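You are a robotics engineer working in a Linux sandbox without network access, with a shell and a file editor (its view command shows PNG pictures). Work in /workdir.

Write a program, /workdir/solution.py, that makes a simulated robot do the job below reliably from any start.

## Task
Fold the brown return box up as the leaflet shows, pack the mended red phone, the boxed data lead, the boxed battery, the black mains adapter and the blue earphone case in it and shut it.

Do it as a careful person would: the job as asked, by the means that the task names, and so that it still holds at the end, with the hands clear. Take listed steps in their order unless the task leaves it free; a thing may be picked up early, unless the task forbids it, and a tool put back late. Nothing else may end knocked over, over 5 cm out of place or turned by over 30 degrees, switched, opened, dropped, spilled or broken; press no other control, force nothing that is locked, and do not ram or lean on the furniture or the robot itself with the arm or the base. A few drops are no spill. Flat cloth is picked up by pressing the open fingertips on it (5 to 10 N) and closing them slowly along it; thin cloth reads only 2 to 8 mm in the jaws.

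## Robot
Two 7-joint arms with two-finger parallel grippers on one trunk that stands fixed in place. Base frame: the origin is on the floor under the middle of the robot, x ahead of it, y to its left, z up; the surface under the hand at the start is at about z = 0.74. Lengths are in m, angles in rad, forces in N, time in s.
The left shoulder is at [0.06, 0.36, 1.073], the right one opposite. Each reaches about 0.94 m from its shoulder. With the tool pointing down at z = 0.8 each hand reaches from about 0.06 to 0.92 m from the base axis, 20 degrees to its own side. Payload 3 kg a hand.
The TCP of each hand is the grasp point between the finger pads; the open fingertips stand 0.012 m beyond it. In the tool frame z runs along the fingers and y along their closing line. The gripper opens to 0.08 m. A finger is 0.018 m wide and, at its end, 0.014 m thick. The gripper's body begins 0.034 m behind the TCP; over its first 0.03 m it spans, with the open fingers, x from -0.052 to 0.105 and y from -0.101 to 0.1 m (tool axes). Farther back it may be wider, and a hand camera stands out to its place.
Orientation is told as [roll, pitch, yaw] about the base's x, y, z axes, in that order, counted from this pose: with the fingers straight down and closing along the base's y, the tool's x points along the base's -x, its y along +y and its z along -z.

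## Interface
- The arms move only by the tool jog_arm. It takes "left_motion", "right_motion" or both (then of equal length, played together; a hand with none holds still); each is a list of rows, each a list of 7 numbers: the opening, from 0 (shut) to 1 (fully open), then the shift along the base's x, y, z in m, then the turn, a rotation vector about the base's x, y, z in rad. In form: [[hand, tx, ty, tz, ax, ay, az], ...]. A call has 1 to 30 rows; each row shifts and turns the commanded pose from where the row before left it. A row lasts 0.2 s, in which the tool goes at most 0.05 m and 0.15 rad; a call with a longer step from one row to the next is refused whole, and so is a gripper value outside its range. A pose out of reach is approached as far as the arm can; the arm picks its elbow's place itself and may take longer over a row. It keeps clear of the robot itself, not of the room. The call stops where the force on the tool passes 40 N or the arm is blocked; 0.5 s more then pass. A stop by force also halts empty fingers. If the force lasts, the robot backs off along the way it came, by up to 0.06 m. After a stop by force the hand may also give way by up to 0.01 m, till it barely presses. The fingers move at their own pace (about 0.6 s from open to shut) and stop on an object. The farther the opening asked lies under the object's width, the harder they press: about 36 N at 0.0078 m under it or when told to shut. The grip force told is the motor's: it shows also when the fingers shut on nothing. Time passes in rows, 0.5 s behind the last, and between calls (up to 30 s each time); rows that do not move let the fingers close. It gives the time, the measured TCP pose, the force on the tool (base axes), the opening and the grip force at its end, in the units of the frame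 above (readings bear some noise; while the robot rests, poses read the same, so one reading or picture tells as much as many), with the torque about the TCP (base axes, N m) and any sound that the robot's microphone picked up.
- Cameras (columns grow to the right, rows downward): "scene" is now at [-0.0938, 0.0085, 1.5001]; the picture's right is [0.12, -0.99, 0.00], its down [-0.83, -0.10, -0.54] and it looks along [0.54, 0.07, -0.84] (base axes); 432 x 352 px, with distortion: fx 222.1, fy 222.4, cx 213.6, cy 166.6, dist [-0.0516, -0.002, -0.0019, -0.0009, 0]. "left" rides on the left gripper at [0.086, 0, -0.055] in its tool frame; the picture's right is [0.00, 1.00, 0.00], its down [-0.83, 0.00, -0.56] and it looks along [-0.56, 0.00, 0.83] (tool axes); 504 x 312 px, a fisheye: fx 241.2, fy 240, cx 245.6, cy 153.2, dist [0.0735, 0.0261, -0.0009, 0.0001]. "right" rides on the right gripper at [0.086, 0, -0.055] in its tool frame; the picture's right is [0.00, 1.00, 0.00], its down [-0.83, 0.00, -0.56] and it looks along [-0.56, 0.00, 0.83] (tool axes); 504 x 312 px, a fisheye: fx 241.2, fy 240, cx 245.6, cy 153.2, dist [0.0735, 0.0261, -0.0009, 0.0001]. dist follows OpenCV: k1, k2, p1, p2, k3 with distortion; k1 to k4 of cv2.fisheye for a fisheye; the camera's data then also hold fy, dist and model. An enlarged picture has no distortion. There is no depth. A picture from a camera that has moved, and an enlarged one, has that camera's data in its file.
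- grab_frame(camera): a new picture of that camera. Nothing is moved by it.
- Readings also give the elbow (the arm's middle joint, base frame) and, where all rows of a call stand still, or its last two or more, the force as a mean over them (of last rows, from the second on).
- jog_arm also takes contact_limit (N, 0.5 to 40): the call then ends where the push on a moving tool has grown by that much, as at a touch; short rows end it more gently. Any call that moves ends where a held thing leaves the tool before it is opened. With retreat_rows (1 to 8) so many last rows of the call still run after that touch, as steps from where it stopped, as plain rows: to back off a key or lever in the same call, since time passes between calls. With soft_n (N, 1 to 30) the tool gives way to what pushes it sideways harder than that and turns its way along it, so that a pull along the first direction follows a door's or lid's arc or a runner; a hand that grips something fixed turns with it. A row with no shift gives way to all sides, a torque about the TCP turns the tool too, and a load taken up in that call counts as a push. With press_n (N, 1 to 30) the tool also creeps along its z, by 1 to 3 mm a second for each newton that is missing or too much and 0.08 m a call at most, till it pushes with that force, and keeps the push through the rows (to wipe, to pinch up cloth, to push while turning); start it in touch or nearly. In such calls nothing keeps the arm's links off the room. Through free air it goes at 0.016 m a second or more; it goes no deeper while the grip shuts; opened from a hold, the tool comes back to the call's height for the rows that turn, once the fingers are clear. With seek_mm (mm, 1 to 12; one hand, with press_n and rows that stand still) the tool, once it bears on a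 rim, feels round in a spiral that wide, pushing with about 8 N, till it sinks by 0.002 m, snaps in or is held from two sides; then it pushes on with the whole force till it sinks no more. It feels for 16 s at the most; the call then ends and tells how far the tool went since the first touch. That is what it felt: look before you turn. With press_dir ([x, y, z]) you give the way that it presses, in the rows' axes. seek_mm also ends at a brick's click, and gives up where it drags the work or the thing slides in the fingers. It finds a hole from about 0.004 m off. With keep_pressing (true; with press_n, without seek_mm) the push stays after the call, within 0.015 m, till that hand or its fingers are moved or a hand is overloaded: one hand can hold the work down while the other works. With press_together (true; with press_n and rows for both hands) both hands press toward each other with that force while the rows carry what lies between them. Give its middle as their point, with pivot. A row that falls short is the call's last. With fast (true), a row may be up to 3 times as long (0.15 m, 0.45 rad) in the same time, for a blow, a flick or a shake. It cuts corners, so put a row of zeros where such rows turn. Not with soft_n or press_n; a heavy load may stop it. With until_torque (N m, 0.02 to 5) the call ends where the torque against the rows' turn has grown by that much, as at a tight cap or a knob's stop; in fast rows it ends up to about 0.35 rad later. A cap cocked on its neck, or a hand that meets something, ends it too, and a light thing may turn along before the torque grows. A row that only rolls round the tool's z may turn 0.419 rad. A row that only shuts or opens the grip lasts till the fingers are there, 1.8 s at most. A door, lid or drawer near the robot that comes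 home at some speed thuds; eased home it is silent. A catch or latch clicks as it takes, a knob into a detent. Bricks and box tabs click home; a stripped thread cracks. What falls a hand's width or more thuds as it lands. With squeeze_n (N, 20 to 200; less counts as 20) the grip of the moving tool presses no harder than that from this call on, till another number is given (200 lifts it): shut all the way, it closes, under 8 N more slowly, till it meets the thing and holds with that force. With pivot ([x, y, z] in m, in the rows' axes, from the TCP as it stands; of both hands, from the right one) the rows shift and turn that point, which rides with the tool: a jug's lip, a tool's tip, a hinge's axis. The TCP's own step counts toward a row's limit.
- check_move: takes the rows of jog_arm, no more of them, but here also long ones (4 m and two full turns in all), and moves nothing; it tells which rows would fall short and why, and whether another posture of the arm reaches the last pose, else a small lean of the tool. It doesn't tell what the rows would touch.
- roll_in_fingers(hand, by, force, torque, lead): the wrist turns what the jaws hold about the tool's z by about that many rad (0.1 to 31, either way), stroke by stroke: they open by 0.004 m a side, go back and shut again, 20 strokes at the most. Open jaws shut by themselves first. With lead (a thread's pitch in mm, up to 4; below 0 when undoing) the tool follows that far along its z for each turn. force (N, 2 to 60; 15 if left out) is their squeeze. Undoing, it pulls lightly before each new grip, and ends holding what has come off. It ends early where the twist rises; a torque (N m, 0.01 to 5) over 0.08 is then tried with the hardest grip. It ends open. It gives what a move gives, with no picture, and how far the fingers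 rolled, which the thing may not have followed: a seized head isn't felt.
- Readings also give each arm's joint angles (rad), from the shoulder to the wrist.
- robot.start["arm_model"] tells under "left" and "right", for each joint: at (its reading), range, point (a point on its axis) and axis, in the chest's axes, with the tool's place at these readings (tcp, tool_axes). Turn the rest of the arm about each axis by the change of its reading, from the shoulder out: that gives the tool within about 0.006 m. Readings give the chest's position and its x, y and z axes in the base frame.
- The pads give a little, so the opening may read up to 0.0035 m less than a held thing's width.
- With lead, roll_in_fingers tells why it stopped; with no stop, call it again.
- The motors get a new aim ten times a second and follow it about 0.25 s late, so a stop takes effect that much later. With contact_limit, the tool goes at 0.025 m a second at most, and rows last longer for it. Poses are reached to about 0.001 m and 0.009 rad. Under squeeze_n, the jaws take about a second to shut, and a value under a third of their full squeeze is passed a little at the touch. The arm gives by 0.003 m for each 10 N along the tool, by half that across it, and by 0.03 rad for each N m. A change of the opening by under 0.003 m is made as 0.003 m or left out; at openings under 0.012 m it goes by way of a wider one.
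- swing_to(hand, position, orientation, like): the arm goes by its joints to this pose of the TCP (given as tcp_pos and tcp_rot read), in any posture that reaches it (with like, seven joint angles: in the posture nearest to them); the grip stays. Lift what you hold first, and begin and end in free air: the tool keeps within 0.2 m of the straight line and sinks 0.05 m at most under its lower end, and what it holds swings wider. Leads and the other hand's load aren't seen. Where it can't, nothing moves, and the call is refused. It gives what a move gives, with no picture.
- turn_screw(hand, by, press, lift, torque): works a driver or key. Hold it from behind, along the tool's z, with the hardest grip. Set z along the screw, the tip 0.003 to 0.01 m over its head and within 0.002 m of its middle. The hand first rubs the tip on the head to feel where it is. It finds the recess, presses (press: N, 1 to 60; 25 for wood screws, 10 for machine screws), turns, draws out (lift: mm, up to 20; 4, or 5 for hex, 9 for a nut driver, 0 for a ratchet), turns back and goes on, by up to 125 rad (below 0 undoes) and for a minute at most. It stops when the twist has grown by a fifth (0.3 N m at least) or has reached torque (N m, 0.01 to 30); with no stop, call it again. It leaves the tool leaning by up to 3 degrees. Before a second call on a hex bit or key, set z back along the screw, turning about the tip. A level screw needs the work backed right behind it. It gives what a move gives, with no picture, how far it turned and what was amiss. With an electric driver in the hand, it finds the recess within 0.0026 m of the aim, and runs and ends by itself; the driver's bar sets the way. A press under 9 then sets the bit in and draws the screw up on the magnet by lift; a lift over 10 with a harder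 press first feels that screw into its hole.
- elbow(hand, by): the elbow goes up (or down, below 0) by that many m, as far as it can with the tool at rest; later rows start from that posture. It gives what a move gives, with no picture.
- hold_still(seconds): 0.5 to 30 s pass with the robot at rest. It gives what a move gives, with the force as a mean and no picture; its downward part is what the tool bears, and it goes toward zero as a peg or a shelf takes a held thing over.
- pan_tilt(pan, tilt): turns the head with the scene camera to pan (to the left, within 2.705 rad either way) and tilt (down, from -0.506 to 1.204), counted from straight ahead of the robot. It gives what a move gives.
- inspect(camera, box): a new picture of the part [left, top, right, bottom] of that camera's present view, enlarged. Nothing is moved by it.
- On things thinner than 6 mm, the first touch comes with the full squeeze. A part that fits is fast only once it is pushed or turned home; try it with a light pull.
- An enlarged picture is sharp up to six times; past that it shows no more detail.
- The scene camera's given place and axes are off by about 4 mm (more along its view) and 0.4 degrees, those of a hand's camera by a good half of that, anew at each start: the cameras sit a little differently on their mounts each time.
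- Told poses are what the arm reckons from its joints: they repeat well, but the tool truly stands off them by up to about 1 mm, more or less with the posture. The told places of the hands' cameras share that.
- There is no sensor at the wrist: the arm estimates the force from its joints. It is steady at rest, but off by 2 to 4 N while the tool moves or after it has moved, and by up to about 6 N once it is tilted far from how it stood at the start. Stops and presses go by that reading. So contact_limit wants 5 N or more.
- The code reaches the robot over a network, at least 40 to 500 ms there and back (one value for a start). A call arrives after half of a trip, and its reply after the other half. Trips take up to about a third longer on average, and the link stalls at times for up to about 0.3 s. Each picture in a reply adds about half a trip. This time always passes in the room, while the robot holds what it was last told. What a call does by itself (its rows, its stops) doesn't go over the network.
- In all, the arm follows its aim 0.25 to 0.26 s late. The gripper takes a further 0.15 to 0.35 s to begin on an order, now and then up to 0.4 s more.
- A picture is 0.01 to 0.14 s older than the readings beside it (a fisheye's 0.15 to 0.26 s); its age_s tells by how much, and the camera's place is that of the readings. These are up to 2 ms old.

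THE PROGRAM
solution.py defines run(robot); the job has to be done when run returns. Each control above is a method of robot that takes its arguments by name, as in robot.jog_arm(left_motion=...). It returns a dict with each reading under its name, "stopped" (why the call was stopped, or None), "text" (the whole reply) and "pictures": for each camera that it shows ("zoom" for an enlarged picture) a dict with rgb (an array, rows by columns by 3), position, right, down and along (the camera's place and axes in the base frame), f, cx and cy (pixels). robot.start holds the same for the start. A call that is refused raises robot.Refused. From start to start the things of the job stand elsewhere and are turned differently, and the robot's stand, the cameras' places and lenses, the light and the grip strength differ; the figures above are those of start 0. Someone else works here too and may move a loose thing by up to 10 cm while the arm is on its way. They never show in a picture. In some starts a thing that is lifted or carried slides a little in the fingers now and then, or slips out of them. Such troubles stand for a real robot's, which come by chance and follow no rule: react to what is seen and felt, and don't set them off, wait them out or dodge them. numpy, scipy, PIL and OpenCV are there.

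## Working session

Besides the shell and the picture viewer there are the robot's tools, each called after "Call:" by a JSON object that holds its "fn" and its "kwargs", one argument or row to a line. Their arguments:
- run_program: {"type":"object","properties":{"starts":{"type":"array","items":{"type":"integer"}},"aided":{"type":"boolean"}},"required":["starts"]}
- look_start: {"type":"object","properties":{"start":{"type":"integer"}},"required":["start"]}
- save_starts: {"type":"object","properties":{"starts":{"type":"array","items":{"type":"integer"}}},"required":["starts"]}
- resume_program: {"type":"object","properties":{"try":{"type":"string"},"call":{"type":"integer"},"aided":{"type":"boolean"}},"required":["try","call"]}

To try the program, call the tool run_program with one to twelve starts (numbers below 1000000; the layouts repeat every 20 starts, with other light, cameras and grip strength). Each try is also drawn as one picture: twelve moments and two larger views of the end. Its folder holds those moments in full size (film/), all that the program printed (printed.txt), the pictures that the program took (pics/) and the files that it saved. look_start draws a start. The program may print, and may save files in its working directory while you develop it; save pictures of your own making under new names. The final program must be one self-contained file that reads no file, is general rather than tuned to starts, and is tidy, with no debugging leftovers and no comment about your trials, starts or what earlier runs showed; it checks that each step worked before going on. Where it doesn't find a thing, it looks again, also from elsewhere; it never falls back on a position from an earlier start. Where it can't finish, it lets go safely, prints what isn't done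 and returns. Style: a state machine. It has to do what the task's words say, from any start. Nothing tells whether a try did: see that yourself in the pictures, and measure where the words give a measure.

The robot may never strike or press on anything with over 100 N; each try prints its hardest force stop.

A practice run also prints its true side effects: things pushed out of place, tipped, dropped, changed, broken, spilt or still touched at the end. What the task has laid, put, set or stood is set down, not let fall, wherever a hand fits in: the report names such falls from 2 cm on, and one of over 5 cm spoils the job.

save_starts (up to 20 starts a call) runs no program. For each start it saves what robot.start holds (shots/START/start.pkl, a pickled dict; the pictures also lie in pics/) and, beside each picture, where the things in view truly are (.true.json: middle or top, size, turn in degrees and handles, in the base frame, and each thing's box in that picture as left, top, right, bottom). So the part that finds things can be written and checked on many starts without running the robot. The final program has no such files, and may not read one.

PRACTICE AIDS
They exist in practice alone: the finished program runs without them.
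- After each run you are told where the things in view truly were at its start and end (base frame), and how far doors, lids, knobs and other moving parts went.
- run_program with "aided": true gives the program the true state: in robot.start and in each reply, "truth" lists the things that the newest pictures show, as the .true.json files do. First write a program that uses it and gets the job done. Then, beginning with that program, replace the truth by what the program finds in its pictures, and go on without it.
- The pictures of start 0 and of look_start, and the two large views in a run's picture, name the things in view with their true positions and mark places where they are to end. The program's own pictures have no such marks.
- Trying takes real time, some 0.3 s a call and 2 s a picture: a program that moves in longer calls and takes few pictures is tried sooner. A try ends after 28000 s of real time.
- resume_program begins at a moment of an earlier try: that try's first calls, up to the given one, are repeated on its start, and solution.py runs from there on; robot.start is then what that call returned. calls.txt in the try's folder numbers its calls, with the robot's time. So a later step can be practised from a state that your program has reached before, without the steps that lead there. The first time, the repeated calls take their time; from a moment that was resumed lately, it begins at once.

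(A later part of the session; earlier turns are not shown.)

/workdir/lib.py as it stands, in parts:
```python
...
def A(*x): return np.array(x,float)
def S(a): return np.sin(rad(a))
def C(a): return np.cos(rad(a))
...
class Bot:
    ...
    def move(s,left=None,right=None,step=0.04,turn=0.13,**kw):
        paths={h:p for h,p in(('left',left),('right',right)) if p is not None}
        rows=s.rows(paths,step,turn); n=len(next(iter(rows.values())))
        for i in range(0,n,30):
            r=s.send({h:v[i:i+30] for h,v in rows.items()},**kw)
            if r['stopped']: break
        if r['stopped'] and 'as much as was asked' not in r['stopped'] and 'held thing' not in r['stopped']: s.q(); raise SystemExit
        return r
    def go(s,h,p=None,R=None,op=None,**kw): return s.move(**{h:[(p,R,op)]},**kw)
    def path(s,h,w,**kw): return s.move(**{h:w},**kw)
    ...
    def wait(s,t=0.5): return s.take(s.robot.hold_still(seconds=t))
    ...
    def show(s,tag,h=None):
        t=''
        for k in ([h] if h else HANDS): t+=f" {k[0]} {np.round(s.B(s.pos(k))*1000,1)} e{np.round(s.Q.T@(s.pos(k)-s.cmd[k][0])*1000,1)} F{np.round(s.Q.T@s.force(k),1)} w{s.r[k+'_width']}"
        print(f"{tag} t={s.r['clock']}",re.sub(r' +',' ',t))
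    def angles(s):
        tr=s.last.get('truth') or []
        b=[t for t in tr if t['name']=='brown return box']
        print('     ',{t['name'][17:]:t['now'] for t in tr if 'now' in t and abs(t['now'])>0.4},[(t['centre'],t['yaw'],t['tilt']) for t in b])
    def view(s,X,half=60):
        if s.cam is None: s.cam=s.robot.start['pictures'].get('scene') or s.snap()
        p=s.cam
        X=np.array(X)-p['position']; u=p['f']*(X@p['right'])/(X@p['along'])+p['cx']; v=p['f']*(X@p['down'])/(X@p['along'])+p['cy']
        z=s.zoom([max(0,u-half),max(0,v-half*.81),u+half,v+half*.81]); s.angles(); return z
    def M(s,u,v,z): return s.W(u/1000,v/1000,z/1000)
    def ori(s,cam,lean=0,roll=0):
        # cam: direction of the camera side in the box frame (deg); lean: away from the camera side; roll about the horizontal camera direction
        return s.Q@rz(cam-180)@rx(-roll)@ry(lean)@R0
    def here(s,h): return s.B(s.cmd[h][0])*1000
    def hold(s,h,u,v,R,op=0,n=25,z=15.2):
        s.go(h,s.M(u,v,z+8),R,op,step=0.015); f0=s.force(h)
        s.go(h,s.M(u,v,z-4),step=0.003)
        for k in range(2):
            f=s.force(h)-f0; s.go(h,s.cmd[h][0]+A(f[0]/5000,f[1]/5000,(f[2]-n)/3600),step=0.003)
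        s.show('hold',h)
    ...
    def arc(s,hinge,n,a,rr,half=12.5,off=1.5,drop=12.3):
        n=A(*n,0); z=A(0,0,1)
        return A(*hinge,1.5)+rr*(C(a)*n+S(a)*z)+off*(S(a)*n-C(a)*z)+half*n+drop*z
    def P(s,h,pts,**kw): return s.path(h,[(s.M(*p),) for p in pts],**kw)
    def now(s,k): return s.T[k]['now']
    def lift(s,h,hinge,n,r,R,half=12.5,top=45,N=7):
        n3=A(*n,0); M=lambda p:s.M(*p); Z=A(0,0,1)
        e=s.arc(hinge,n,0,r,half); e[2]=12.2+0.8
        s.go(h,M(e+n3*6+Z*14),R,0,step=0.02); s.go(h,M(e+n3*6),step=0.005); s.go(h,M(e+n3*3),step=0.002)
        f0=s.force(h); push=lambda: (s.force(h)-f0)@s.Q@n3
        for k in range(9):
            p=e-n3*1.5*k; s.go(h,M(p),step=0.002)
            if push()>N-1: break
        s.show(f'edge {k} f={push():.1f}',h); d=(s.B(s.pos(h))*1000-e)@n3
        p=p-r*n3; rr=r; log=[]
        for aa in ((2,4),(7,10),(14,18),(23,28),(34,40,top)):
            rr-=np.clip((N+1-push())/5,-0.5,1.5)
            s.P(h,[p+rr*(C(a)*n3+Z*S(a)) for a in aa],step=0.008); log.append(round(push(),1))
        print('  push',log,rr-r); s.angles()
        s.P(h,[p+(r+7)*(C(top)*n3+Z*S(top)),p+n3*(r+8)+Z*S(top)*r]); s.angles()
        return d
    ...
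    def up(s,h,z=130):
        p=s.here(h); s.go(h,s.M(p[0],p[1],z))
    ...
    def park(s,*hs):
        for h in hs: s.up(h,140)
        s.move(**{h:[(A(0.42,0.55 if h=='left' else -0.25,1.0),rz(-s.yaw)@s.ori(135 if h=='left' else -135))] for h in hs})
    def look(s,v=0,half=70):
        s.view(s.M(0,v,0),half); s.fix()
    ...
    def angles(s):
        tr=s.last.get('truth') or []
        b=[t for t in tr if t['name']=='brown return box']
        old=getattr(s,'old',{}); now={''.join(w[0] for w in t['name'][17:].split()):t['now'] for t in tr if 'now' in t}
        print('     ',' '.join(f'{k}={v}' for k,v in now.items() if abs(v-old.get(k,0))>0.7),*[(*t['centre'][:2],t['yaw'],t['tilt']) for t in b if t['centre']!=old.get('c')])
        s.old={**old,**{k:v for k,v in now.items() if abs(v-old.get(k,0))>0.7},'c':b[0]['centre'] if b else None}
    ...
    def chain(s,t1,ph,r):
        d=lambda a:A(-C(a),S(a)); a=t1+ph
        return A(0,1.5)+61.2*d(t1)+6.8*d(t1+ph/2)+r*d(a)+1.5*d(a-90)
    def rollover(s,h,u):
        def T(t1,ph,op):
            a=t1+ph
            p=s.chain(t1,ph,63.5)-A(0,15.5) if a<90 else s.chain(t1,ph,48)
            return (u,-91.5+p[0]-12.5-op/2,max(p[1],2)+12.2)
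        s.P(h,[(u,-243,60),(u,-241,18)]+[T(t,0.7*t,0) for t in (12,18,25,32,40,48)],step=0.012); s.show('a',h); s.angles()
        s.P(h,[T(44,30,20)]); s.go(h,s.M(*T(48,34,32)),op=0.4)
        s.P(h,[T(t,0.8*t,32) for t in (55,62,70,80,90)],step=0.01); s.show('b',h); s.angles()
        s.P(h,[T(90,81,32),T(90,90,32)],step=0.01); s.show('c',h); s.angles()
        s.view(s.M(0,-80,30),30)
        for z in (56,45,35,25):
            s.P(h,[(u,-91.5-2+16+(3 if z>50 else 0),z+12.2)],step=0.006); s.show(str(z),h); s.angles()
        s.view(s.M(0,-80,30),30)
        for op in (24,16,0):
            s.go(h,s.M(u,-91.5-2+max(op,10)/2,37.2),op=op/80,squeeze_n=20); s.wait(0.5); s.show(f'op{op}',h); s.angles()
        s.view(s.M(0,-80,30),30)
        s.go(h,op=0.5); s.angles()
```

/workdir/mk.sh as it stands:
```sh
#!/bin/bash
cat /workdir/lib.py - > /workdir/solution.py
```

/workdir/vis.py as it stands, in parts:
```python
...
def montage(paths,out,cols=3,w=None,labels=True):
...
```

View /workdir/runs/024_start0/film.png

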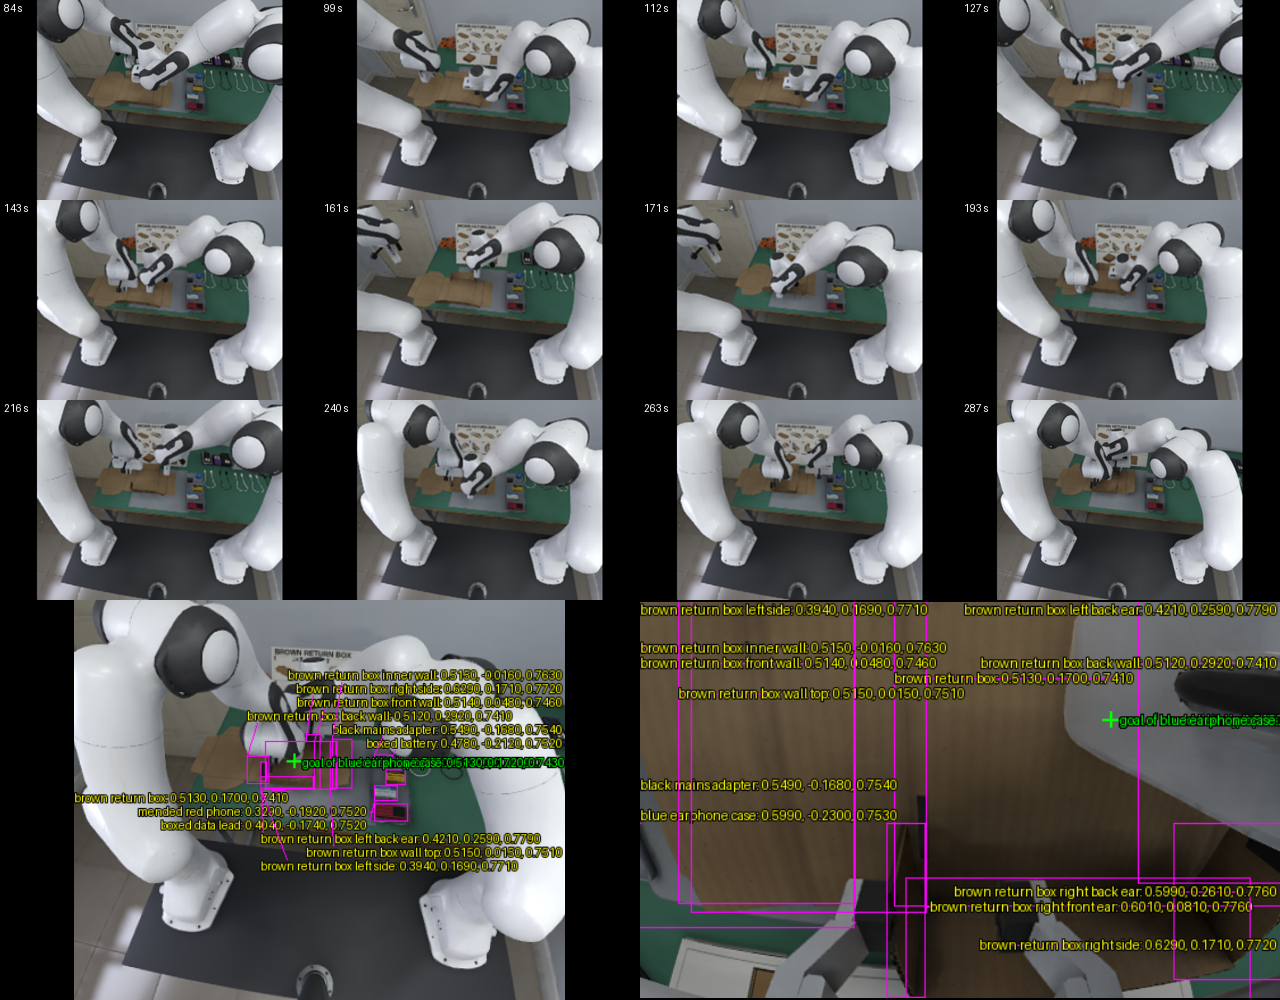

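View /workdir/v/leaf.png

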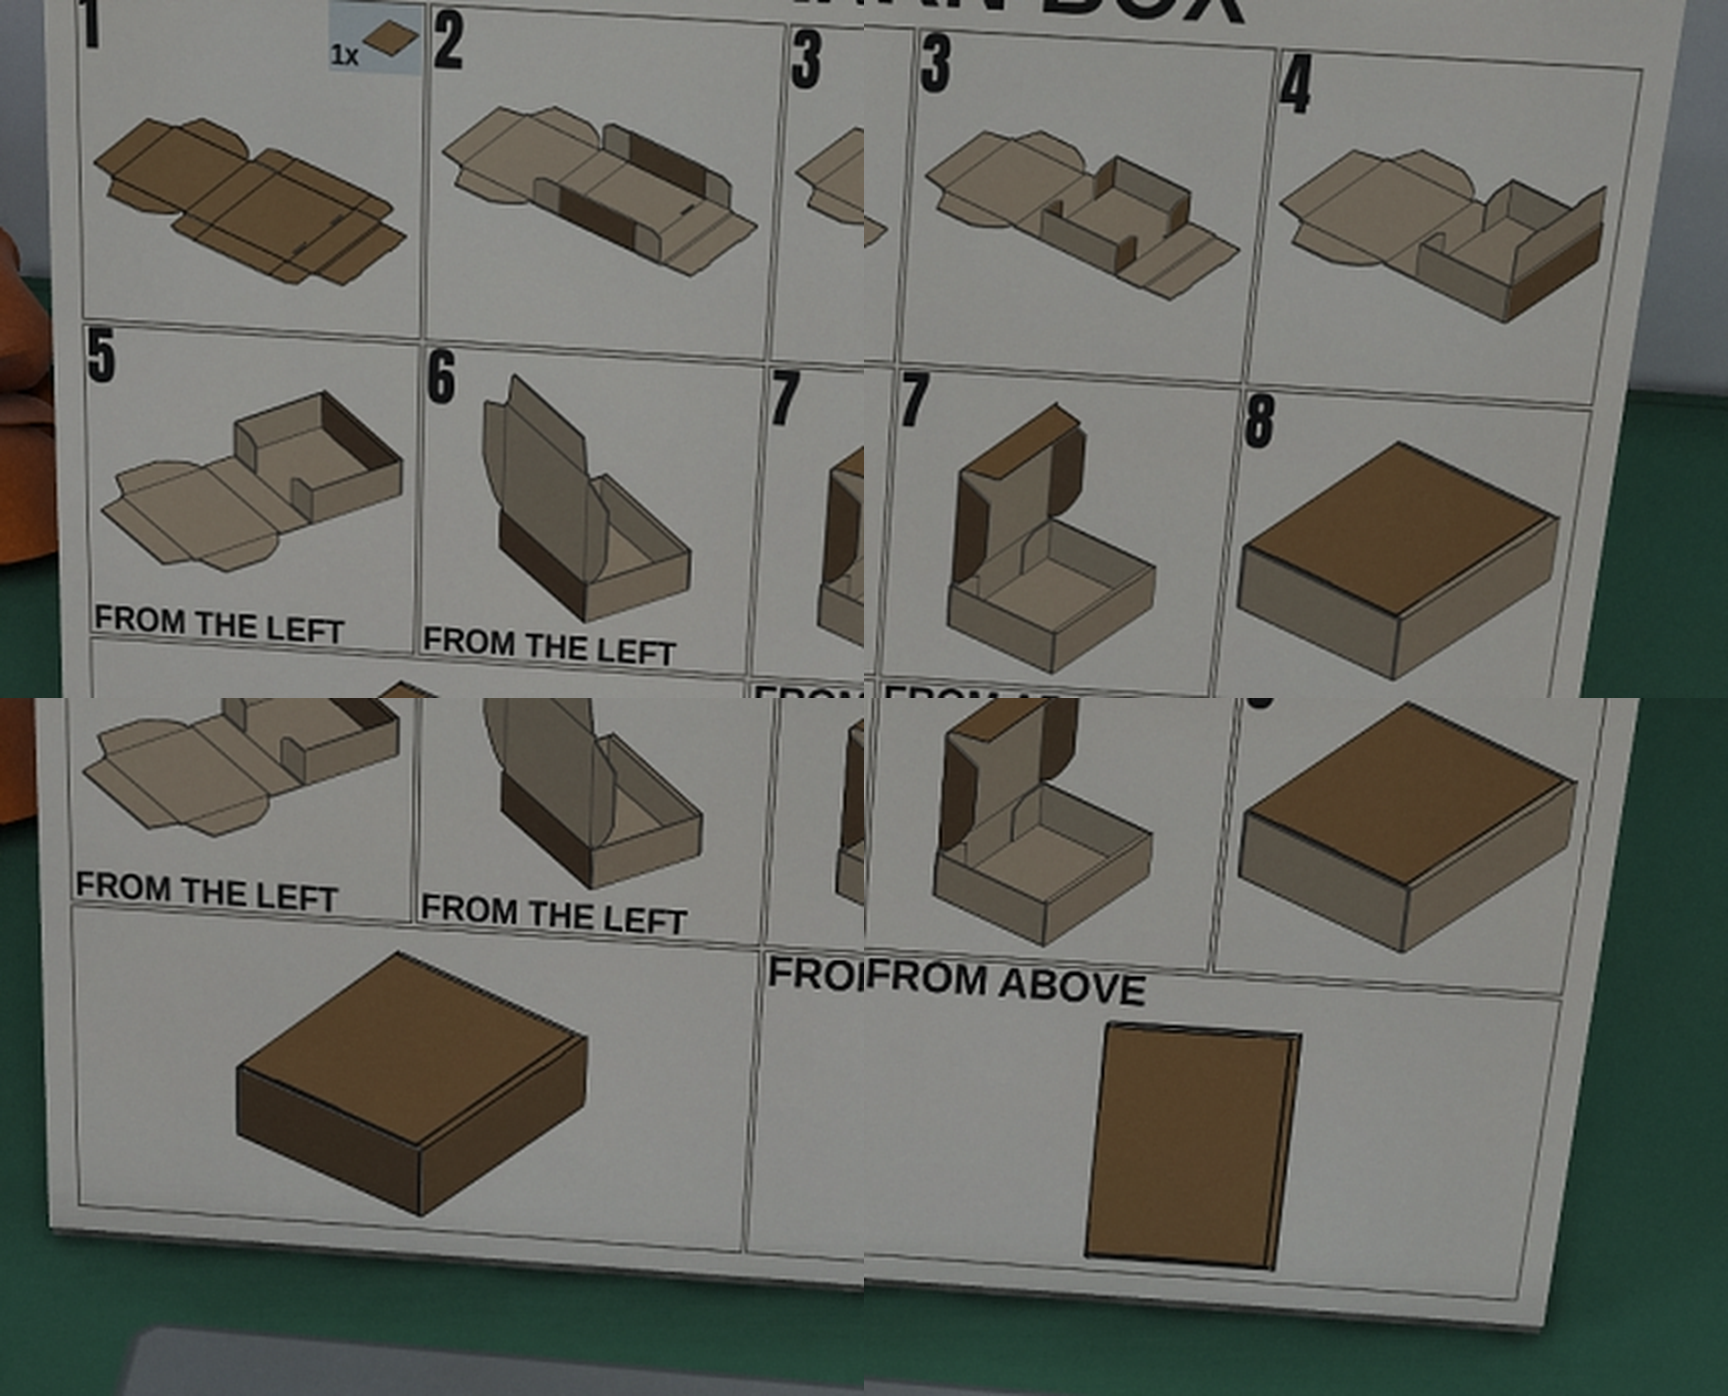

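```bash
cd /workdir; python3 -c "
from vis import *
montage(['runs/024_start0/pics/%s.png'%n for n in ('177_zoom','183_zoom','197_zoom','204_zoom')],'v/m.png',2,640)"; tail -70 runs/024_start0/calls.txt | cut -c1-150
```

```text
102 177.4 s jog_arm
103 177.5 s inspect
104 183.2 s jog_arm
105 184.8 s jog_arm
106 186.3 s jog_arm
107 187.4 s jog_arm
108 188.2 s jog_arm
109 188.4 s inspect
110 191.3 s jog_arm
111 193.1 s jog_arm
112 194.4 s jog_arm
113 195.7 s jog_arm
114 198.9 s jog_arm
115 201.3 s jog_arm
116 204.2 s jog_arm
117 205.5 s jog_arm
118 206.8 s hold_still
119 208.2 s jog_arm
120 210.5 s jog_arm
121 212.1 s jog_arm
122 215.9 s jog_arm
123 217.5 s jog_arm
124 219.2 s jog_arm
125 220.2 s jog_arm
126 221.1 s jog_arm
127 221.2 s inspect
128 224.2 s jog_arm
129 226.2 s jog_arm
130 227.4 s jog_arm
131 229.0 s jog_arm
132 232.1 s jog_arm
133 234.5 s jog_arm
134 237.4 s jog_arm
135 238.7 s jog_arm
136 240.0 s hold_still
137 241.7 s jog_arm
138 243.9 s jog_arm
139 245.4 s jog_arm
140 246.2 s jog_arm
141 247.1 s jog_arm
142 249.5 s jog_arm
143 249.7 s grab_frame
144 249.9 s inspect
145 253.0 s jog_arm
146 254.7 s jog_arm
147 256.2 s jog_arm
148 257.3 s jog_arm
149 258.1 s jog_arm
150 258.3 s inspect
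151 259.6 s jog_arm
152 260.9 s jog_arm
153 261.9 s jog_arm
154 263.0 s jog_arm
155 263.8 s jog_arm
156 264.7 s jog_arm
157 265.7 s jog_arm
158 266.8 s jog_arm
159 268.3 s jog_arm
160 269.7 s jog_arm
161 271.4 s jog_arm
162 272.6 s jog_arm
163 272.8 s inspect
164 277.9 s jog_arm
165 278.7 s jog_arm
166 280.1 s jog_arm
167 283.3 s jog_arm
168 284.4 s jog_arm
169 284.6 s inspect
170 285.9 s jog_arm
171 287.0 s jog_arm
```

View /workdir/v/m.png

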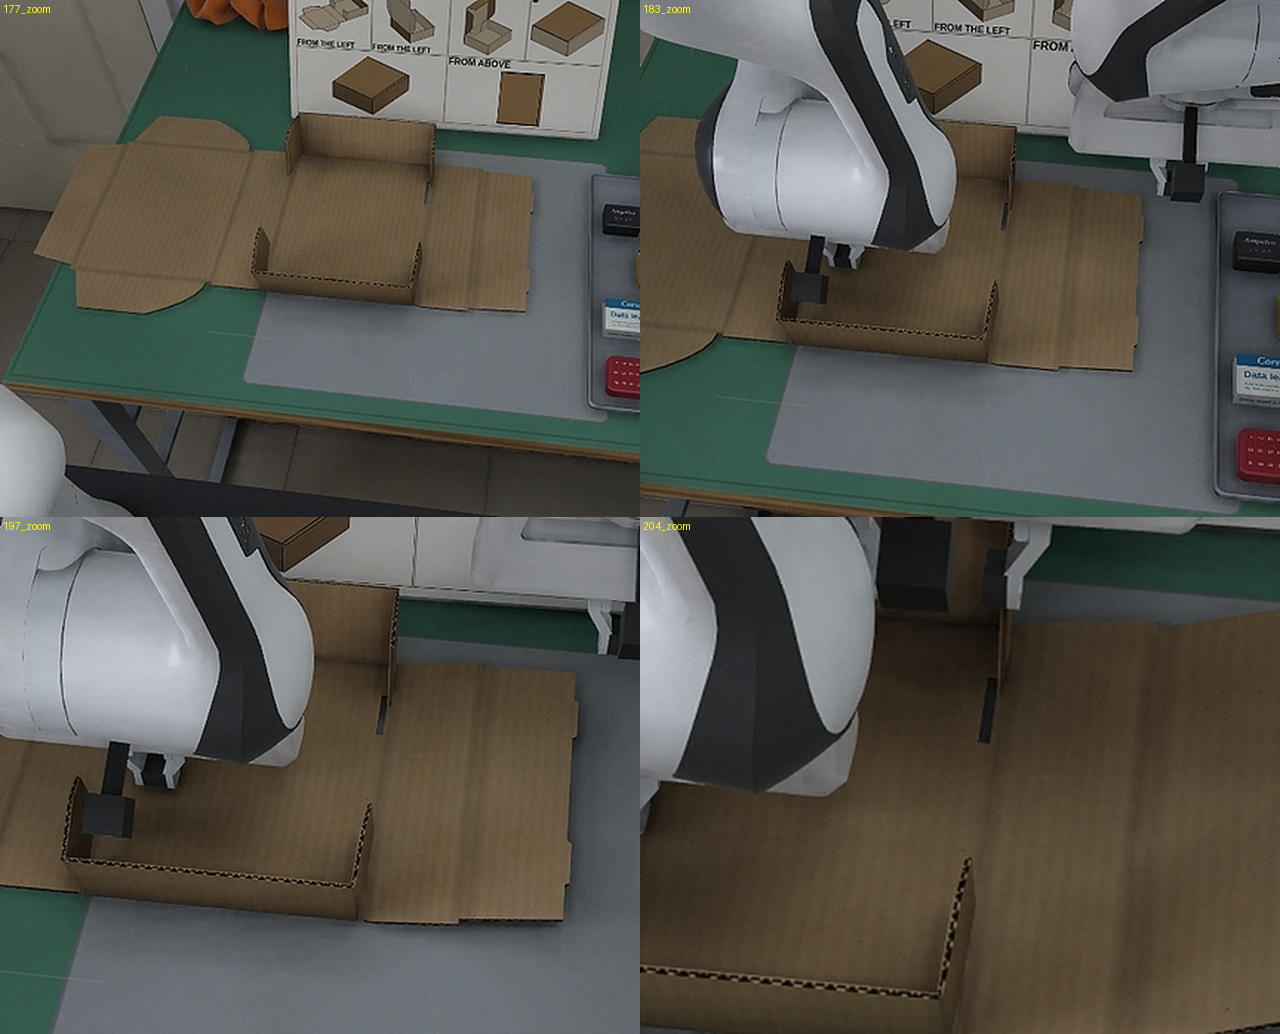

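```bash
cd /workdir; python3 - <<'E'
s=open('lib.py').read()
s=s.replace("def lift(s,h,hinge,n,r,R,half=12.5,top=45,N=7):","def lift(s,h,hinge,n,r,R,half=12.5,top=45,N=7,release=True):")
s=s.replace("        print('  push',log,rr-r); s.angles()\n","        print('  push',np.array(log),rr-r); s.angles()\n        if not release: return d\n")
i=s.index("    def rollover")
s=s[:i]+'''    def rollover(s,h,u):
        def T(t1,ph,op,drop=15.5):
            a=t1+ph
            p=s.chain(t1,ph,63.5)-A(0,drop) if a<90 else s.chain(t1,ph,48)
            return (u,-91.5+p[0]-12.5-op/2,max(p[1],2)+12.2)
        for t,dr in ((36,3),(42,8),(47,13),(53,15)):
            s.P(h,[T(t,0.8*t,0,dr)],step=0.008); s.show(f'a{t}',h); s.angles()
        s.go(h,s.M(*T(52,42,23)),op=23/80); s.go(h,s.M(*T(53,43,46)),op=46/80); s.show('open',h); s.angles()
        for t in (62,70,80,90):
            s.P(h,[T(t,0.8*t,46)],step=0.01); s.show(f'b{t}',h); s.angles()
        s.P(h,[T(90,81,46),T(90,90,46)],step=0.01); s.show('c',h); s.angles()
        s.view(s.M(0,-80,30),30)
        for op,z in ((46,56),(42,48),(34,38),(24,30),(16,26),(0,26)):
            s.go(h,s.M(u,-95+max(op,12)/2,z+12.2),op=op/80,step=0.004,squeeze_n=20); s.wait(0.5); s.show(f'{op} {z}',h); s.angles()
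        s.view(s.M(0,-80,30),30)
        s.go(h,op=0.5); s.wait(); s.angles()
'''
open('lib.py','w').write(s)
E
./mk.sh <<'E'
def run(robot):
    b=Bot(robot); b.look(0,90); M=b.M
    RL=b.ori(179,0); RR=b.ori(181,10)
    b.move(right=[(M(62,-230,150),RR,0),(M(62,-243,70),)],left=[(M(-15,60,150),RL,0),(M(-15,60,90),)])
    b.hold('left',-15,60,RL,0)
    d=b.lift('right',(62,-91.5),(0,-1),131.5,RR,top=41,N=6,release=False)
    b.rollover('right',62)
    b.park('left','right'); b.view(M(0,-50,0),40)
E
```

```text
(no output)
```

Call:
{"fn": "resume_program", "kwargs": {
  "try": "runs/023_start0",
  "call": 142,
  "aided": true
}}

```text
start 0: the program ran to its end; ended at 304 s after 46 calls; force stops 0; side effects: none; picture: runs/025_start0/film.png
truly, at the start (base frame, m): brown return box middle [0.434, 0.16, 0.741], turned 3.0 degrees; mended red phone middle [0.329, -0.192, 0.752], turned -90.0 degrees; brown return box inside top [0.434, 0.162, 0.743], turned 3.0 degrees; boxed data lead middle [0.404, -0.174, 0.752], turned -90.0 degrees; boxed battery middle [0.478, -0.212, 0.752], turned -90.0 degrees; black mains adapter middle [0.549, -0.168, 0.754], turned -90.0 degrees; blue earphone case middle [0.599, -0.23, 0.753], turned -90.0 degrees; box leaflet middle [0.789, 0.08, 0.873], turned -89.0 degrees; grey goods tray middle [0.461, -0.192, 0.744], turned -90.0 degrees; white charging lead middle [0.567, -0.31, 0.742]; brown return box right side middle [0.576, 0.167, 0.741], turned to 0.0 degrees (shut 90.0, open 0.0); black charging lead middle [0.567, -0.434, 0.742]; brown return box right front ear middle [0.581, 0.049, 0.741], turned to -0.0 degrees (shut 90.0, open 0.0); small flat plug middle [0.666, -0.284, 0.744],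 turned -90.0 degrees; wide plug middle [0.667, -0.336, 0.744], turned -90.0 degrees; brown return box right back ear middle [0.57, 0.284, 0.741], turned to 0.0 degrees (shut 90.0, open 0.0)
truly, at the end (base frame, m): brown return box middle [0.513, 0.169, 0.742], turned 0.0 degrees; mended red phone middle [0.329, -0.192, 0.752], turned -90.0 degrees; brown return box inside top [0.513, 0.171, 0.743], turned 0.0 degrees; boxed data lead middle [0.404, -0.174, 0.752], turned -90.0 degrees; boxed battery middle [0.478, -0.212, 0.752], turned -90.0 degrees; black mains adapter middle [0.549, -0.168, 0.754], turned -90.0 degrees; blue earphone case middle [0.599, -0.23, 0.753], turned -90.0 degrees; brown return box right front ear middle [0.604, 0.081, 0.779], turned to 87.8 degrees (shut 90.0, open 0.0); brown return box front wall middle [0.513, 0.048, 0.748], turned to 12.4 degrees (shut 90.0, open 0.0); brown return box wall top middle [0.514, 0.015, 0.756], turned to 14.4 degrees (shut 90.0, open 0.0); brown return box left back ear middle [0.421, 0.259, 0.779], turned to 86.2 degrees (shut 90.0, open 0.0); brown return box right side middle [0.632, 0.17, 0.771], turned to 74.7 degrees (shut 90.0, open 0.0); brown return box back wall middle [0.512, 0.292, 0.741], turned to -0.0 degrees (shut 90.0, open 0.0); brown return box inner wall middle [0.514, -0.015, 0.771], turned to -1.3 degrees (shut 90.0, open 0.0); brown return box right back ear middle [0.603, 0.26, 0.779], turned to 86.5 degrees (shut 90.0, open 0.0); brown return box left side middle [0.393, 0.169, 0.771], turned to 75.2 degrees (shut 90.0, open 0.0)
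truly, parts that move: brown return box right side turns from 90 (shut) to 0 (open) degrees: 0 at the start, 0 to 74.7 on the way, 74.7 at the end; brown return box right front ear turns from 90 (shut) to 0 (open) degrees: -0 at the start, -0 to 89.2 on the way, 87.8 at the end; brown return box right back ear turns from 90 (shut) to 0 (open) degrees: 0 at the start, 0 to 86.5 on the way, 86.5 at the end; brown return box lid flap turns from 90 (shut) to 0 (open) degrees: -0 at the start, -0 to -0 on the way, -0 at the end; brown return box left lid wing turns from 90 (shut) to 0 (open) degrees: 0 at the start, 0 to 0 on the way, 0 at the end; brown return box lid turns from 90 (shut) to 0 (open) degrees: 0 at the start, 0 to 0 on the way, 0 at the end; brown return box inner wall turns from 90 (shut) to 0 (open) degrees: -0 at the start, -1.3 to 14.6 on the way, -1.3 at the end; brown return box left back ear turns from 90 (shut) to 0 (open) degrees: 86.2 at the start, 86.2 to 86.2 on the way, 86.2 at the end
      lbe=86.2 (0.512, 0.17, 0.0, 0)
frame [0.512 0.17  0.74 ] 0.35
hold t=258.1  l [-14.1 59.4 15. ] e[ 2.2 -0.5 9.7] F[-3.2 1.8 25. ] w0.0
edge 2 f=7.0 t=264.5  r [ 62. -235.1 14.3] e[-0. -2.6 1.3] F[-3.7 -7.4 0.4] w0.0
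  push [6.5 6.  5.3 3.6 3.6] -1.328107395766267
      iw=11.1 wt=12.1 rbe=86.5 ls=75.2 rfe=87.6 fw=30.5 rs=74.7 (0.513, 0.17, 0.0, 0)
a36 t=272.4  r [ 62.3 -187.4 110.6] e[ 0.3 -1.1 1.9] F[-3.4 -5.6 3.1] w0.0
      iw=12.2 wt=13.1 fw=37.0
a42 t=273.7  r [ 62.3 -171.6 116.8] e[ 0.3 -1.3 3.2] F[-3.2 -4.8 3.6] w0.0
      iw=14.6 wt=25.4
a47 t=274.8  r [ 62. -154.9 115.3] e[0. 1.1 0.6] F[-1.6 -0.4 -1.2] w0.0003
      iw=-1.3 wt=14.4 fw=12.4
a53 t=276.0  r [ 62.2 -139.5 118.1] e[0.2 0.2 1.1] F[-0.8 -1.1 -1.2] w0.0003
      
open t=278.7  r [ 62.7 -161.4 118.2] e[0.7 0.7 1.2] F[-1.3 -0.8 -0.9] w0.0462
      
b62 t=280.0  r [ 62.4 -139.9 120.6] e[ 0.4 -0.1 0.9] F[-1.3 -0.1 -0.4] w0.0462
      
b70 t=281.1  r [ 62.3 -119.8 118.6] e[0.3 0.2 0.9] F[-1.4 -0.9 -1.5] w0.0462
      
b80 t=282.3  r [ 62.3 -97.3 110.6] e[ 0.3 -0.2 0.9] F[-1.2 -1.8 -0.9] w0.0462
      
b90 t=283.6  r [ 63. -77.9 98. ] e[ 1. -0.1 1.3] F[-1.9 -0.7 -0.6] w0.0462
      
c t=284.6  r [ 62.8 -74.1 82.6] e[0.8 0.1 1.4] F[-1.1 -0.4 -1.4] w0.0462
      
      
46 56 t=287.5  r [ 63. -72.1 69.1] e[ 1. -0.1 0.9] F[-2.1 -0.8 -0.2] w0.0462
      
42 48 t=289.9  r [ 62.2 -74.6 61.3] e[ 0.2 -0.6 1.1] F[-1.6 -1.2 -1. ] w0.0423
      
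34 38 t=292.4  r [ 62.7 -78.4 51. ] e[ 0.7 -0.4 0.8] F[-1. 0.3 -0.3] w0.0343
      
24 30 t=294.8  r [ 62.5 -83.3 42.9] e[ 0.5 -0.3 0.7] F[-1.6 -0.8 -0.8] w0.0243
      
16 26 t=297.5  r [ 62.7 -87.2 39.2] e[ 0.7 -0.2 1. ] F[-1.5 -1.1 -0.2] w0.0158
      
0 26 t=300.0  r [ 62.8 -89.6 38.6] e[ 0.8 -0.6 0.4] F[ 0.2 -0.6 -1.4] w0.0027
      rfe=89.1
      
      rfe=87.8
  TEXT ['left hand out of reach, approached as far as the arm can: row 3 (row 3: the arm would meet the other arm; short by 0.017 m and 0.0 rad)']
  SHORT left [-0.     -0.0007 -0.05  ]
   q [[0.536, 0.223, -0.222, 2.545, 0.117, 0.386, 0.206], [0.796, 0.871, -0.134, 1.51, 0.267, 0.918, 0.499]]
```

```bash
cd /workdir; python3 - <<'E'
s=open('lib.py').read()
s=s.replace("top=45,N=7,release=True):","top=45,N=7,release=True,a0=0):")
s=s.replace("e=s.arc(hinge,n,0,r,half); e[2]=12.2+0.8","e=s.arc(hinge,n,a0,r,half); e[2]=12.2+0.8")
s=s.replace("p=p-r*n3; rr=r; log=[]","p=p-r*(C(a0)*n3+Z*S(a0)); rr=r; log=[]")
s=s.replace("s.P(h,[p+rr*(C(a)*n3+Z*S(a)) for a in aa],step=0.008); log","s.P(h,[p+rr*(C(a)*n3+Z*S(a)) for a in a0+A(*aa)*(top-a0)/top],step=0.008); log")
s=s.replace("for t,dr in ((36,3),(42,8),(47,13),(53,15)):","for t,dr in ((36,13),(42,14),(47,15),(53,15)):")
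s=s.replace("""        for h in hs: s.up(h,140)
""","""        s.move(**{h:[(s.M(*s.here(h)[:2],140),)] for h in hs})
""")
open('lib.py','w').write(s)
E
./mk.sh <<'E'
def run(robot):
    b=Bot(robot); b.look(0,90); M=b.M
    RL=b.ori(179,0); RR=b.ori(181,10)
    b.move(right=[(M(62,-230,150),RR,0),(M(62,-243,70),)],left=[(M(-15,60,150),RL,0),(M(-15,60,90),)])
    b.hold('left',-15,60,RL,0)
    d=b.lift('right',(62,-91.5),(0,-1),131.5,RR,top=41,N=6)
    d=b.lift('right',(62,-91.5),(0,-1),131.5,RR,top=41,N=5,release=False,a0=6); print(d)
    b.rollover('right',62)
    b.park('left','right'); b.view(M(0,-50,0),40)
E
```

```text
(no output)
```

Call:
{"fn": "resume_program", "kwargs": {
  "try": "runs/023_start0",
  "call": 142,
  "aided": true
}}

```text
start 0: the program ran to its end; ended at 297 s after 39 calls; force stops 1, the hardest at 40 N; side effects: return box is still touched; return box inner is still touched; picture: runs/026_start0/film.png
truly, at the start (base frame, m): brown return box middle [0.434, 0.16, 0.741], turned 3.0 degrees; mended red phone middle [0.329, -0.192, 0.752], turned -90.0 degrees; brown return box inside top [0.434, 0.162, 0.743], turned 3.0 degrees; boxed data lead middle [0.404, -0.174, 0.752], turned -90.0 degrees; boxed battery middle [0.478, -0.212, 0.752], turned -90.0 degrees; black mains adapter middle [0.549, -0.168, 0.754], turned -90.0 degrees; blue earphone case middle [0.599, -0.23, 0.753], turned -90.0 degrees; box leaflet middle [0.789, 0.08, 0.873], turned -89.0 degrees; grey goods tray middle [0.461, -0.192, 0.744], turned -90.0 degrees; white charging lead middle [0.567, -0.31, 0.742]; brown return box right side middle [0.576, 0.167, 0.741], turned to 0.0 degrees (shut 90.0, open 0.0); black charging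 lead middle [0.567, -0.434, 0.742]; brown return box right front ear middle [0.581, 0.049, 0.741], turned to -0.0 degrees (shut 90.0, open 0.0); small flat plug middle [0.666, -0.284, 0.744], turned -90.0 degrees; wide plug middle [0.667, -0.336, 0.744], turned -90.0 degrees; brown return box right back ear middle [0.57, 0.284, 0.741], turned to 0.0 degrees (shut 90.0, open 0.0)
truly, at the end (base frame, m): brown return box middle [0.514, 0.172, 0.741], turned 2.0 degrees; mended red phone middle [0.329, -0.192, 0.752], turned -90.0 degrees; brown return box inside top [0.514, 0.174, 0.743], turned 2.0 degrees; boxed data lead middle [0.404, -0.174, 0.752], turned -90.0 degrees; boxed battery middle [0.478, -0.212, 0.752], turned -90.0 degrees; black mains adapter middle [0.549, -0.168, 0.754], turned -90.0 degrees; blue earphone case middle [0.599, -0.23, 0.753], turned -90.0 degrees; brown return box back wall middle [0.511, 0.295, 0.741], turned to 0.0 degrees (shut 90.0, open 0.0); brown return box inner wall middle [0.515, 0.115, 0.832], turned to 6.3 degrees (shut 90.0, open 0.0); brown return box wall top middle [0.516, 0.098, 0.804], turned to 9.2 degrees (shut 90.0, open 0.0); brown return box left back ear middle [0.415, 0.26, 0.781], turned to 86.1 degrees (shut 90.0, open 0.0); brown return box right front ear middle [0.624, 0.112, 0.776], turned to 146.7 degrees (shut 90.0, open 0.0); brown return box front wall middle [0.516, 0.089, 0.771], turned to 105.3 degrees (shut 90.0, open 0.0); brown return box right back ear middle [0.608, 0.265, 0.781], turned to 86.4 degrees (shut 90.0, open 0.0); brown return box left side middle [0.391, 0.169, 0.77], turned to 67.3 degrees (shut 90.0, open 0.0); brown return box right side middle [0.637, 0.176, 0.77], turned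 to 67.4 degrees (shut 90.0, open 0.0)
truly, parts that move: brown return box right side turns from 90 (shut) to 0 (open) degrees: 0 at the start, 0 to 74.7 on the way, 67.4 at the end; brown return box right front ear turns from 90 (shut) to 0 (open) degrees: -0 at the start, -0 to 147.2 on the way, 146.7 at the end; brown return box right back ear turns from 90 (shut) to 0 (open) degrees: 0 at the start, 0 to 86.5 on the way, 86.4 at the end; brown return box lid flap turns from 90 (shut) to 0 (open) degrees: -0 at the start, -0 to -0 on the way, -0 at the end; brown return box left lid wing turns from 90 (shut) to 0 (open) degrees: 0 at the start, 0 to 0 on the way, 0 at the end; brown return box lid turns from 90 (shut) to 0 (open) degrees: 0 at the start, 0 to 0 on the way, 0 at the end; brown return box inner wall turns from 90 (shut) to 0 (open) degrees: -0 at the start, -0.7 to 12.5 on the way, 6.3 at the end; brown return box left back ear turns from 90 (shut) to 0 (open) degrees: 86.2 at the start, 86.1 to 86.2 on the way, 86.1 at the end
      lbe=86.2 (0.512, 0.17, 0.0, 0)
frame [0.512 0.17  0.74 ] 0.35
hold t=258.1  l [-14.7 59. 14.8] e[ 1.8 -1.3 9.3] F[-4.4 0.4 24.2] w0.0
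edge 2 f=6.9 t=264.5  r [ 62.3 -235. 14.1] e[ 0.3 -2.5 1.1] F[ 0.3 -7.2 -0.1] w0.0
  push [6.9 6.3 6.2 3.5 3.9] -1.0358052381216112
      iw=10.8 wt=11.8 rbe=86.5 ls=75.2 rfe=87.6 fw=30.6 rs=74.7 (0.513, 0.17, 0.0, 0)
      iw=-0.7 wt=-1.1 fw=6.9
edge 1 f=4.2 t=277.9  r [ 61.8 -234.7 14.3] e[-0.2 -1.2 1.3] F[-3.3 -4.8 0.2] w0.0
  push [4.2 4.  5.6 6.2 4.5] -1.163291581777571
      iw=9.0 wt=9.9 fw=32.5
-0.2519425466235532
a36 t=285.5  r [ 62.6 -186.5 100.4] e[ 0.6 -0.2 1.7] F[-0.9 -5.1 -0.1] w0.0
      iw=9.8 fw=40.9
a42 t=286.7  r [ 63. -170.2 110.3] e[1. 0.1 2.7] F[-3.3 -4.4 2.1] w0.0
      iw=10.6 wt=11.5 fw=48.9
a47 t=287.8  r [ 62.8 -156. 115.2] e[0.8 0. 2.5] F[-0.1 -3.9 2.5] w0.0
      iw=9.3 wt=10.1 fw=57.9
a53 t=289.1  r [ 62.7 -139.9 120.6] e[ 0.7 -0.2 3.6] F[-0.8 -4.1 3.7] w0.0
      fw=64.9
open t=291.8  r [ 63. -162.4 120.2] e[ 1. -0.3 3.2] F[-1.6 -2.8 4.2] w0.0452
      iw=10.5 wt=11.2 fw=64.2
b62 t=293.1  r [ 62.1 -139.6 121.7] e[0.1 0.3 2. ] F[-1. -1.3 2.7] w0.0455
      iw=8.6 wt=9.4 fw=78.2
b70 t=294.1  r [ 63. -120.3 119.8] e[ 1. -0.3 2.1] F[-0.7 -3.5 0.8] w0.0455
      iw=6.3 wt=7.1 rfe=90.2 fw=89.8
b80 t=295.4  r [ 62.9 -97.9 112.4] e[ 0.9 -0.8 2.7] F[-1.1 -4. 3.1] w0.0452
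      iw=12.5 wt=14.8 rfe=123.7 fw=97.2 ls=73.5 rs=73.7
  TEXT ['stopped in row 3 (right hand): the force on the tool passed its limit at 40 N (the readings are from after the stop); the commanded pose is now the me']
   q [[0.452, 0.454, -0.108, 2.485, 0.384, 0.206, -0.023], [0.81, 0.747, -0.155, 1.527, 0.262, 1.016, 0.504]]
```

```bash
cd /workdir; python3 - <<'E'
s=open('lib.py').read()
i=s.index("    def rollover"); j=s.index("        s.view(s.M(0,-80,30),30)\n        for op,z")
s=s[:i]+'''    def rollover(s,h,u):
        def T(t1,ph,op,drop=13):
            a=t1+ph
            p=s.chain(t1,ph,63.5)-A(0,drop) if a<90 else s.chain(t1,ph,63.5-drop)
            return (s.M(u,-91.5+p[0]-12.5-op/2,max(p[1],2)+12.2),None,op/80)
        for w in (((14,20,0),(16,32,0)),((17,45,0),(19,60,0)),((22,70,0),(28,76,0)),((32,78,14),(36,80,18),(41,81,22),(46,82,26)),((52,83,30),(58,84,34),(64,85,38),(70,86,42)),((75,87,46),(80,88,46),(88,90,46))):
            s.path(h,[T(*x) for x in w],step=0.008); s.show(f'a{w[-1]}',h); s.angles()
'''+s[j:]
open('lib.py','w').write(s)
E
./mk.sh <<'E'
def run(robot):
    b=Bot(robot); b.look(0,90); M=b.M
    RL=b.ori(179,0); RR=b.ori(181,10)
    b.move(right=[(M(62,-230,150),RR,0),(M(62,-243,70),)],left=[(M(-15,60,150),RL,0),(M(-15,60,90),)])
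    b.hold('left',-15,60,RL,0)
    d=b.lift('right',(62,-91.5),(0,-1),131.5,RR,top=41,N=6)
    d=b.lift('right',(62,-91.5),(0,-1),131.5,RR,top=18,N=5,release=False,a0=6); print(d)
    b.rollover('right',62)
    b.park('left','right'); b.view(M(0,-50,0),40)
E
```

```text
(no output)
```

Call:
{"fn": "resume_program", "kwargs": {
  "try": "runs/023_start0",
  "call": 142,
  "aided": true
}}

```text
start 0: the program ran to its end; ended at 295 s after 35 calls; force stops 0; side effects: return box is still touched; return box inner is still touched; picture: runs/027_start0/film.png
truly, at the start (base frame, m): brown return box middle [0.434, 0.16, 0.741], turned 3.0 degrees; mended red phone middle [0.329, -0.192, 0.752], turned -90.0 degrees; brown return box inside top [0.434, 0.162, 0.743], turned 3.0 degrees; boxed data lead middle [0.404, -0.174, 0.752], turned -90.0 degrees; boxed battery middle [0.478, -0.212, 0.752], turned -90.0 degrees; black mains adapter middle [0.549, -0.168, 0.754], turned -90.0 degrees; blue earphone case middle [0.599, -0.23, 0.753], turned -90.0 degrees; box leaflet middle [0.789, 0.08, 0.873], turned -89.0 degrees; grey goods tray middle [0.461, -0.192, 0.744], turned -90.0 degrees; white charging lead middle [0.567, -0.31, 0.742]; brown return box right side middle [0.576, 0.167, 0.741], turned to 0.0 degrees (shut 90.0, open 0.0); black charging lead middle [0.567, -0.434, 0.742]; brown return box right front ear middle [0.581, 0.049, 0.741], turned to -0.0 degrees (shut 90.0, open 0.0); small flat plug middle [0.666, -0.284, 0.744], turned -90.0 degrees; wide plug middle [0.667, -0.336, 0.744], turned -90.0 degrees; brown return box right back ear middle [0.57, 0.284, 0.741], turned to 0.0 degrees (shut 90.0, open 0.0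)
truly, at the end (base frame, m): brown return box middle [0.514, 0.172, 0.741], turned 1.0 degrees; mended red phone middle [0.329, -0.192, 0.752], turned -90.0 degrees; brown return box inside top [0.514, 0.173, 0.743], turned 1.0 degrees; boxed data lead middle [0.404, -0.174, 0.752], turned -90.0 degrees; boxed battery middle [0.478, -0.212, 0.752], turned -90.0 degrees; black mains adapter middle [0.549, -0.168, 0.754], turned -90.0 degrees; blue earphone case middle [0.599, -0.23, 0.753], turned -90.0 degrees; brown return box right front ear middle [0.607, 0.09, 0.778], turned to 98.6 degrees (shut 90.0, open 0.0); brown return box back wall middle [0.511, 0.294, 0.741], turned to 0.0 degrees (shut 90.0, open 0.0); brown return box inner wall middle [0.516, 0.103, 0.816], turned to 12.8 degrees (shut 90.0, open 0.0); brown return box wall top middle [0.516, 0.073, 0.804], turned to 65.9 degrees (shut 90.0, open 0.0); brown return box left back ear middle [0.421, 0.259, 0.778], turned to 86.1 degrees (shut 90.0, open 0.0); brown return box front wall middle [0.516, 0.075, 0.772], turned to 80.3 degrees (shut 90.0, open 0.0); brown return box right back ear middle [0.602, 0.264, 0.778], turned to 86.5 degrees (shut 90.0, open 0.0); brown return box right side middle [0.633, 0.175, 0.771], turned to 75.2 degrees (shut 90.0, open 0.0); brown return box left side middle [0.395, 0.169, 0.771], turned to 75.7 degrees (shut 90.0, open 0.0)
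truly, parts that move: brown return box right side turns from 90 (shut) to 0 (open) degrees: 0 at the start, 0 to 75.2 on the way, 75.2 at the end; brown return box right front ear turns from 90 (shut) to 0 (open) degrees: -0 at the start, -0 to 98.6 on the way, 98.6 at the end; brown return box right back ear turns from 90 (shut) to 0 (open) degrees: 0 at the start, 0 to 86.5 on the way, 86.5 at the end; brown return box lid flap turns from 90 (shut) to 0 (open) degrees: -0 at the start, -0 to -0 on the way, -0 at the end; brown return box left lid wing turns from 90 (shut) to 0 (open) degrees: 0 at the start, 0 to 0 on the way, 0 at the end; brown return box lid turns from 90 (shut) to 0 (open) degrees: 0 at the start, 0 to 0 on the way, 0 at the end; brown return box inner wall turns from 90 (shut) to 0 (open) degrees: -0 at the start, -0.8 to 15.5 on the way, 12.8 at the end; brown return box left back ear turns from 90 (shut) to 0 (open) degrees: 86.2 at the start, 86.1 to 86.2 on the way, 86.1 at the end
      lbe=86.2 (0.512, 0.17, 0.0, 0)
frame [0.512 0.17  0.74 ] 0.35
hold t=258.1  l [-14.1 59.4 15. ] e[ 2.2 -0.5 9.7] F[-3.2 1.8 25. ] w0.0
edge 2 f=7.0 t=264.5  r [ 62. -235.1 14.3] e[-0. -2.6 1.3] F[-3.7 -7.4 0.4] w0.0
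  push [6.5 6.  5.3 3.6 3.6] -1.328107395766267
      iw=11.1 wt=12.1 rbe=86.5 ls=75.2 rfe=87.6 fw=30.5 rs=74.7 (0.513, 0.17, 0.0, 0)
      iw=-0.8 wt=-1.2 fw=6.8
edge 1 f=4.1 t=277.9  r [ 62.6 -234.7 14.3] e[ 0.6 -1.3 1.3] F[-0.3 -5.4 -0.2] w0.0
  push [4.  4.4 6.  5.7 6.2] -1.1518456446571577
      iw=4.5 wt=4.6 fw=13.6
-0.2470195629158809
a(16, 32, 0) t=286.3  r [ 62.7 -213.6 69.5] e[ 0.7 -1.4 2.1] F[-2.4 -7.8 2.4] w0.0
      iw=8.7 wt=9.3 fw=23.2
a(19, 60, 0) t=288.2  r [ 62.6 -180.4 90. ] e[ 0.6 -0.5 2.2] F[ 0.3 -5. 1.7] w0.0
      iw=15.5 wt=40.0 fw=21.8
a(28, 76, 0) t=289.9  r [ 62.9 -150.4 98.9] e[ 0.9 -0.3 0.9] F[-0.2 -3.2 0.9] w0.0
      wt=57.1 fw=29.5
a(46, 82, 26) t=291.3  r [ 63. -129.6 107.3] e[1. 0.4 2.1] F[ 0.8 -2.7 -0.2] w0.026
      iw=13.0 wt=63.6 fw=48.7
a(70, 86, 42) t=293.6  r [ 62.9 -97.6 101. ] e[0.9 0.2 1.6] F[-0. -1.4 1.3] w0.042
      wt=66.4 fw=72.9
  SHORT right [ 0.0032 -0.0077  0.0106]
   q [[0.482, 0.461, -0.136, 2.48, 0.367, 0.213, 0.01], [0.798, 0.789, -0.134, 1.497, 0.246, 1.004, 0.522]]
```

```bash
cd /workdir; ./mk.sh <<'E'
def run(robot):
    b=Bot(robot); b.look(0,90); M=b.M
    RL=b.ori(179,0,12); RR=b.ori(181,10)
    b.move(right=[(M(62,-230,150),RR,0),(M(62,-243,70),)],left=[(M(-10,78,150),RL,0),(M(-10,78,90),)])
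    b.hold('left',-10,78,RL,0,z=17.3)
    d=b.lift('right',(62,-91.5),(0,-1),131.5,RR,top=41,N=6)
    d=b.lift('right',(62,-91.5),(0,-1),131.5,RR,top=18,N=5,release=False,a0=6); print(d)
    b.rollover('right',62)
    b.park('left','right'); b.view(M(0,-50,0),40)
E
```

```text
(no output)
```

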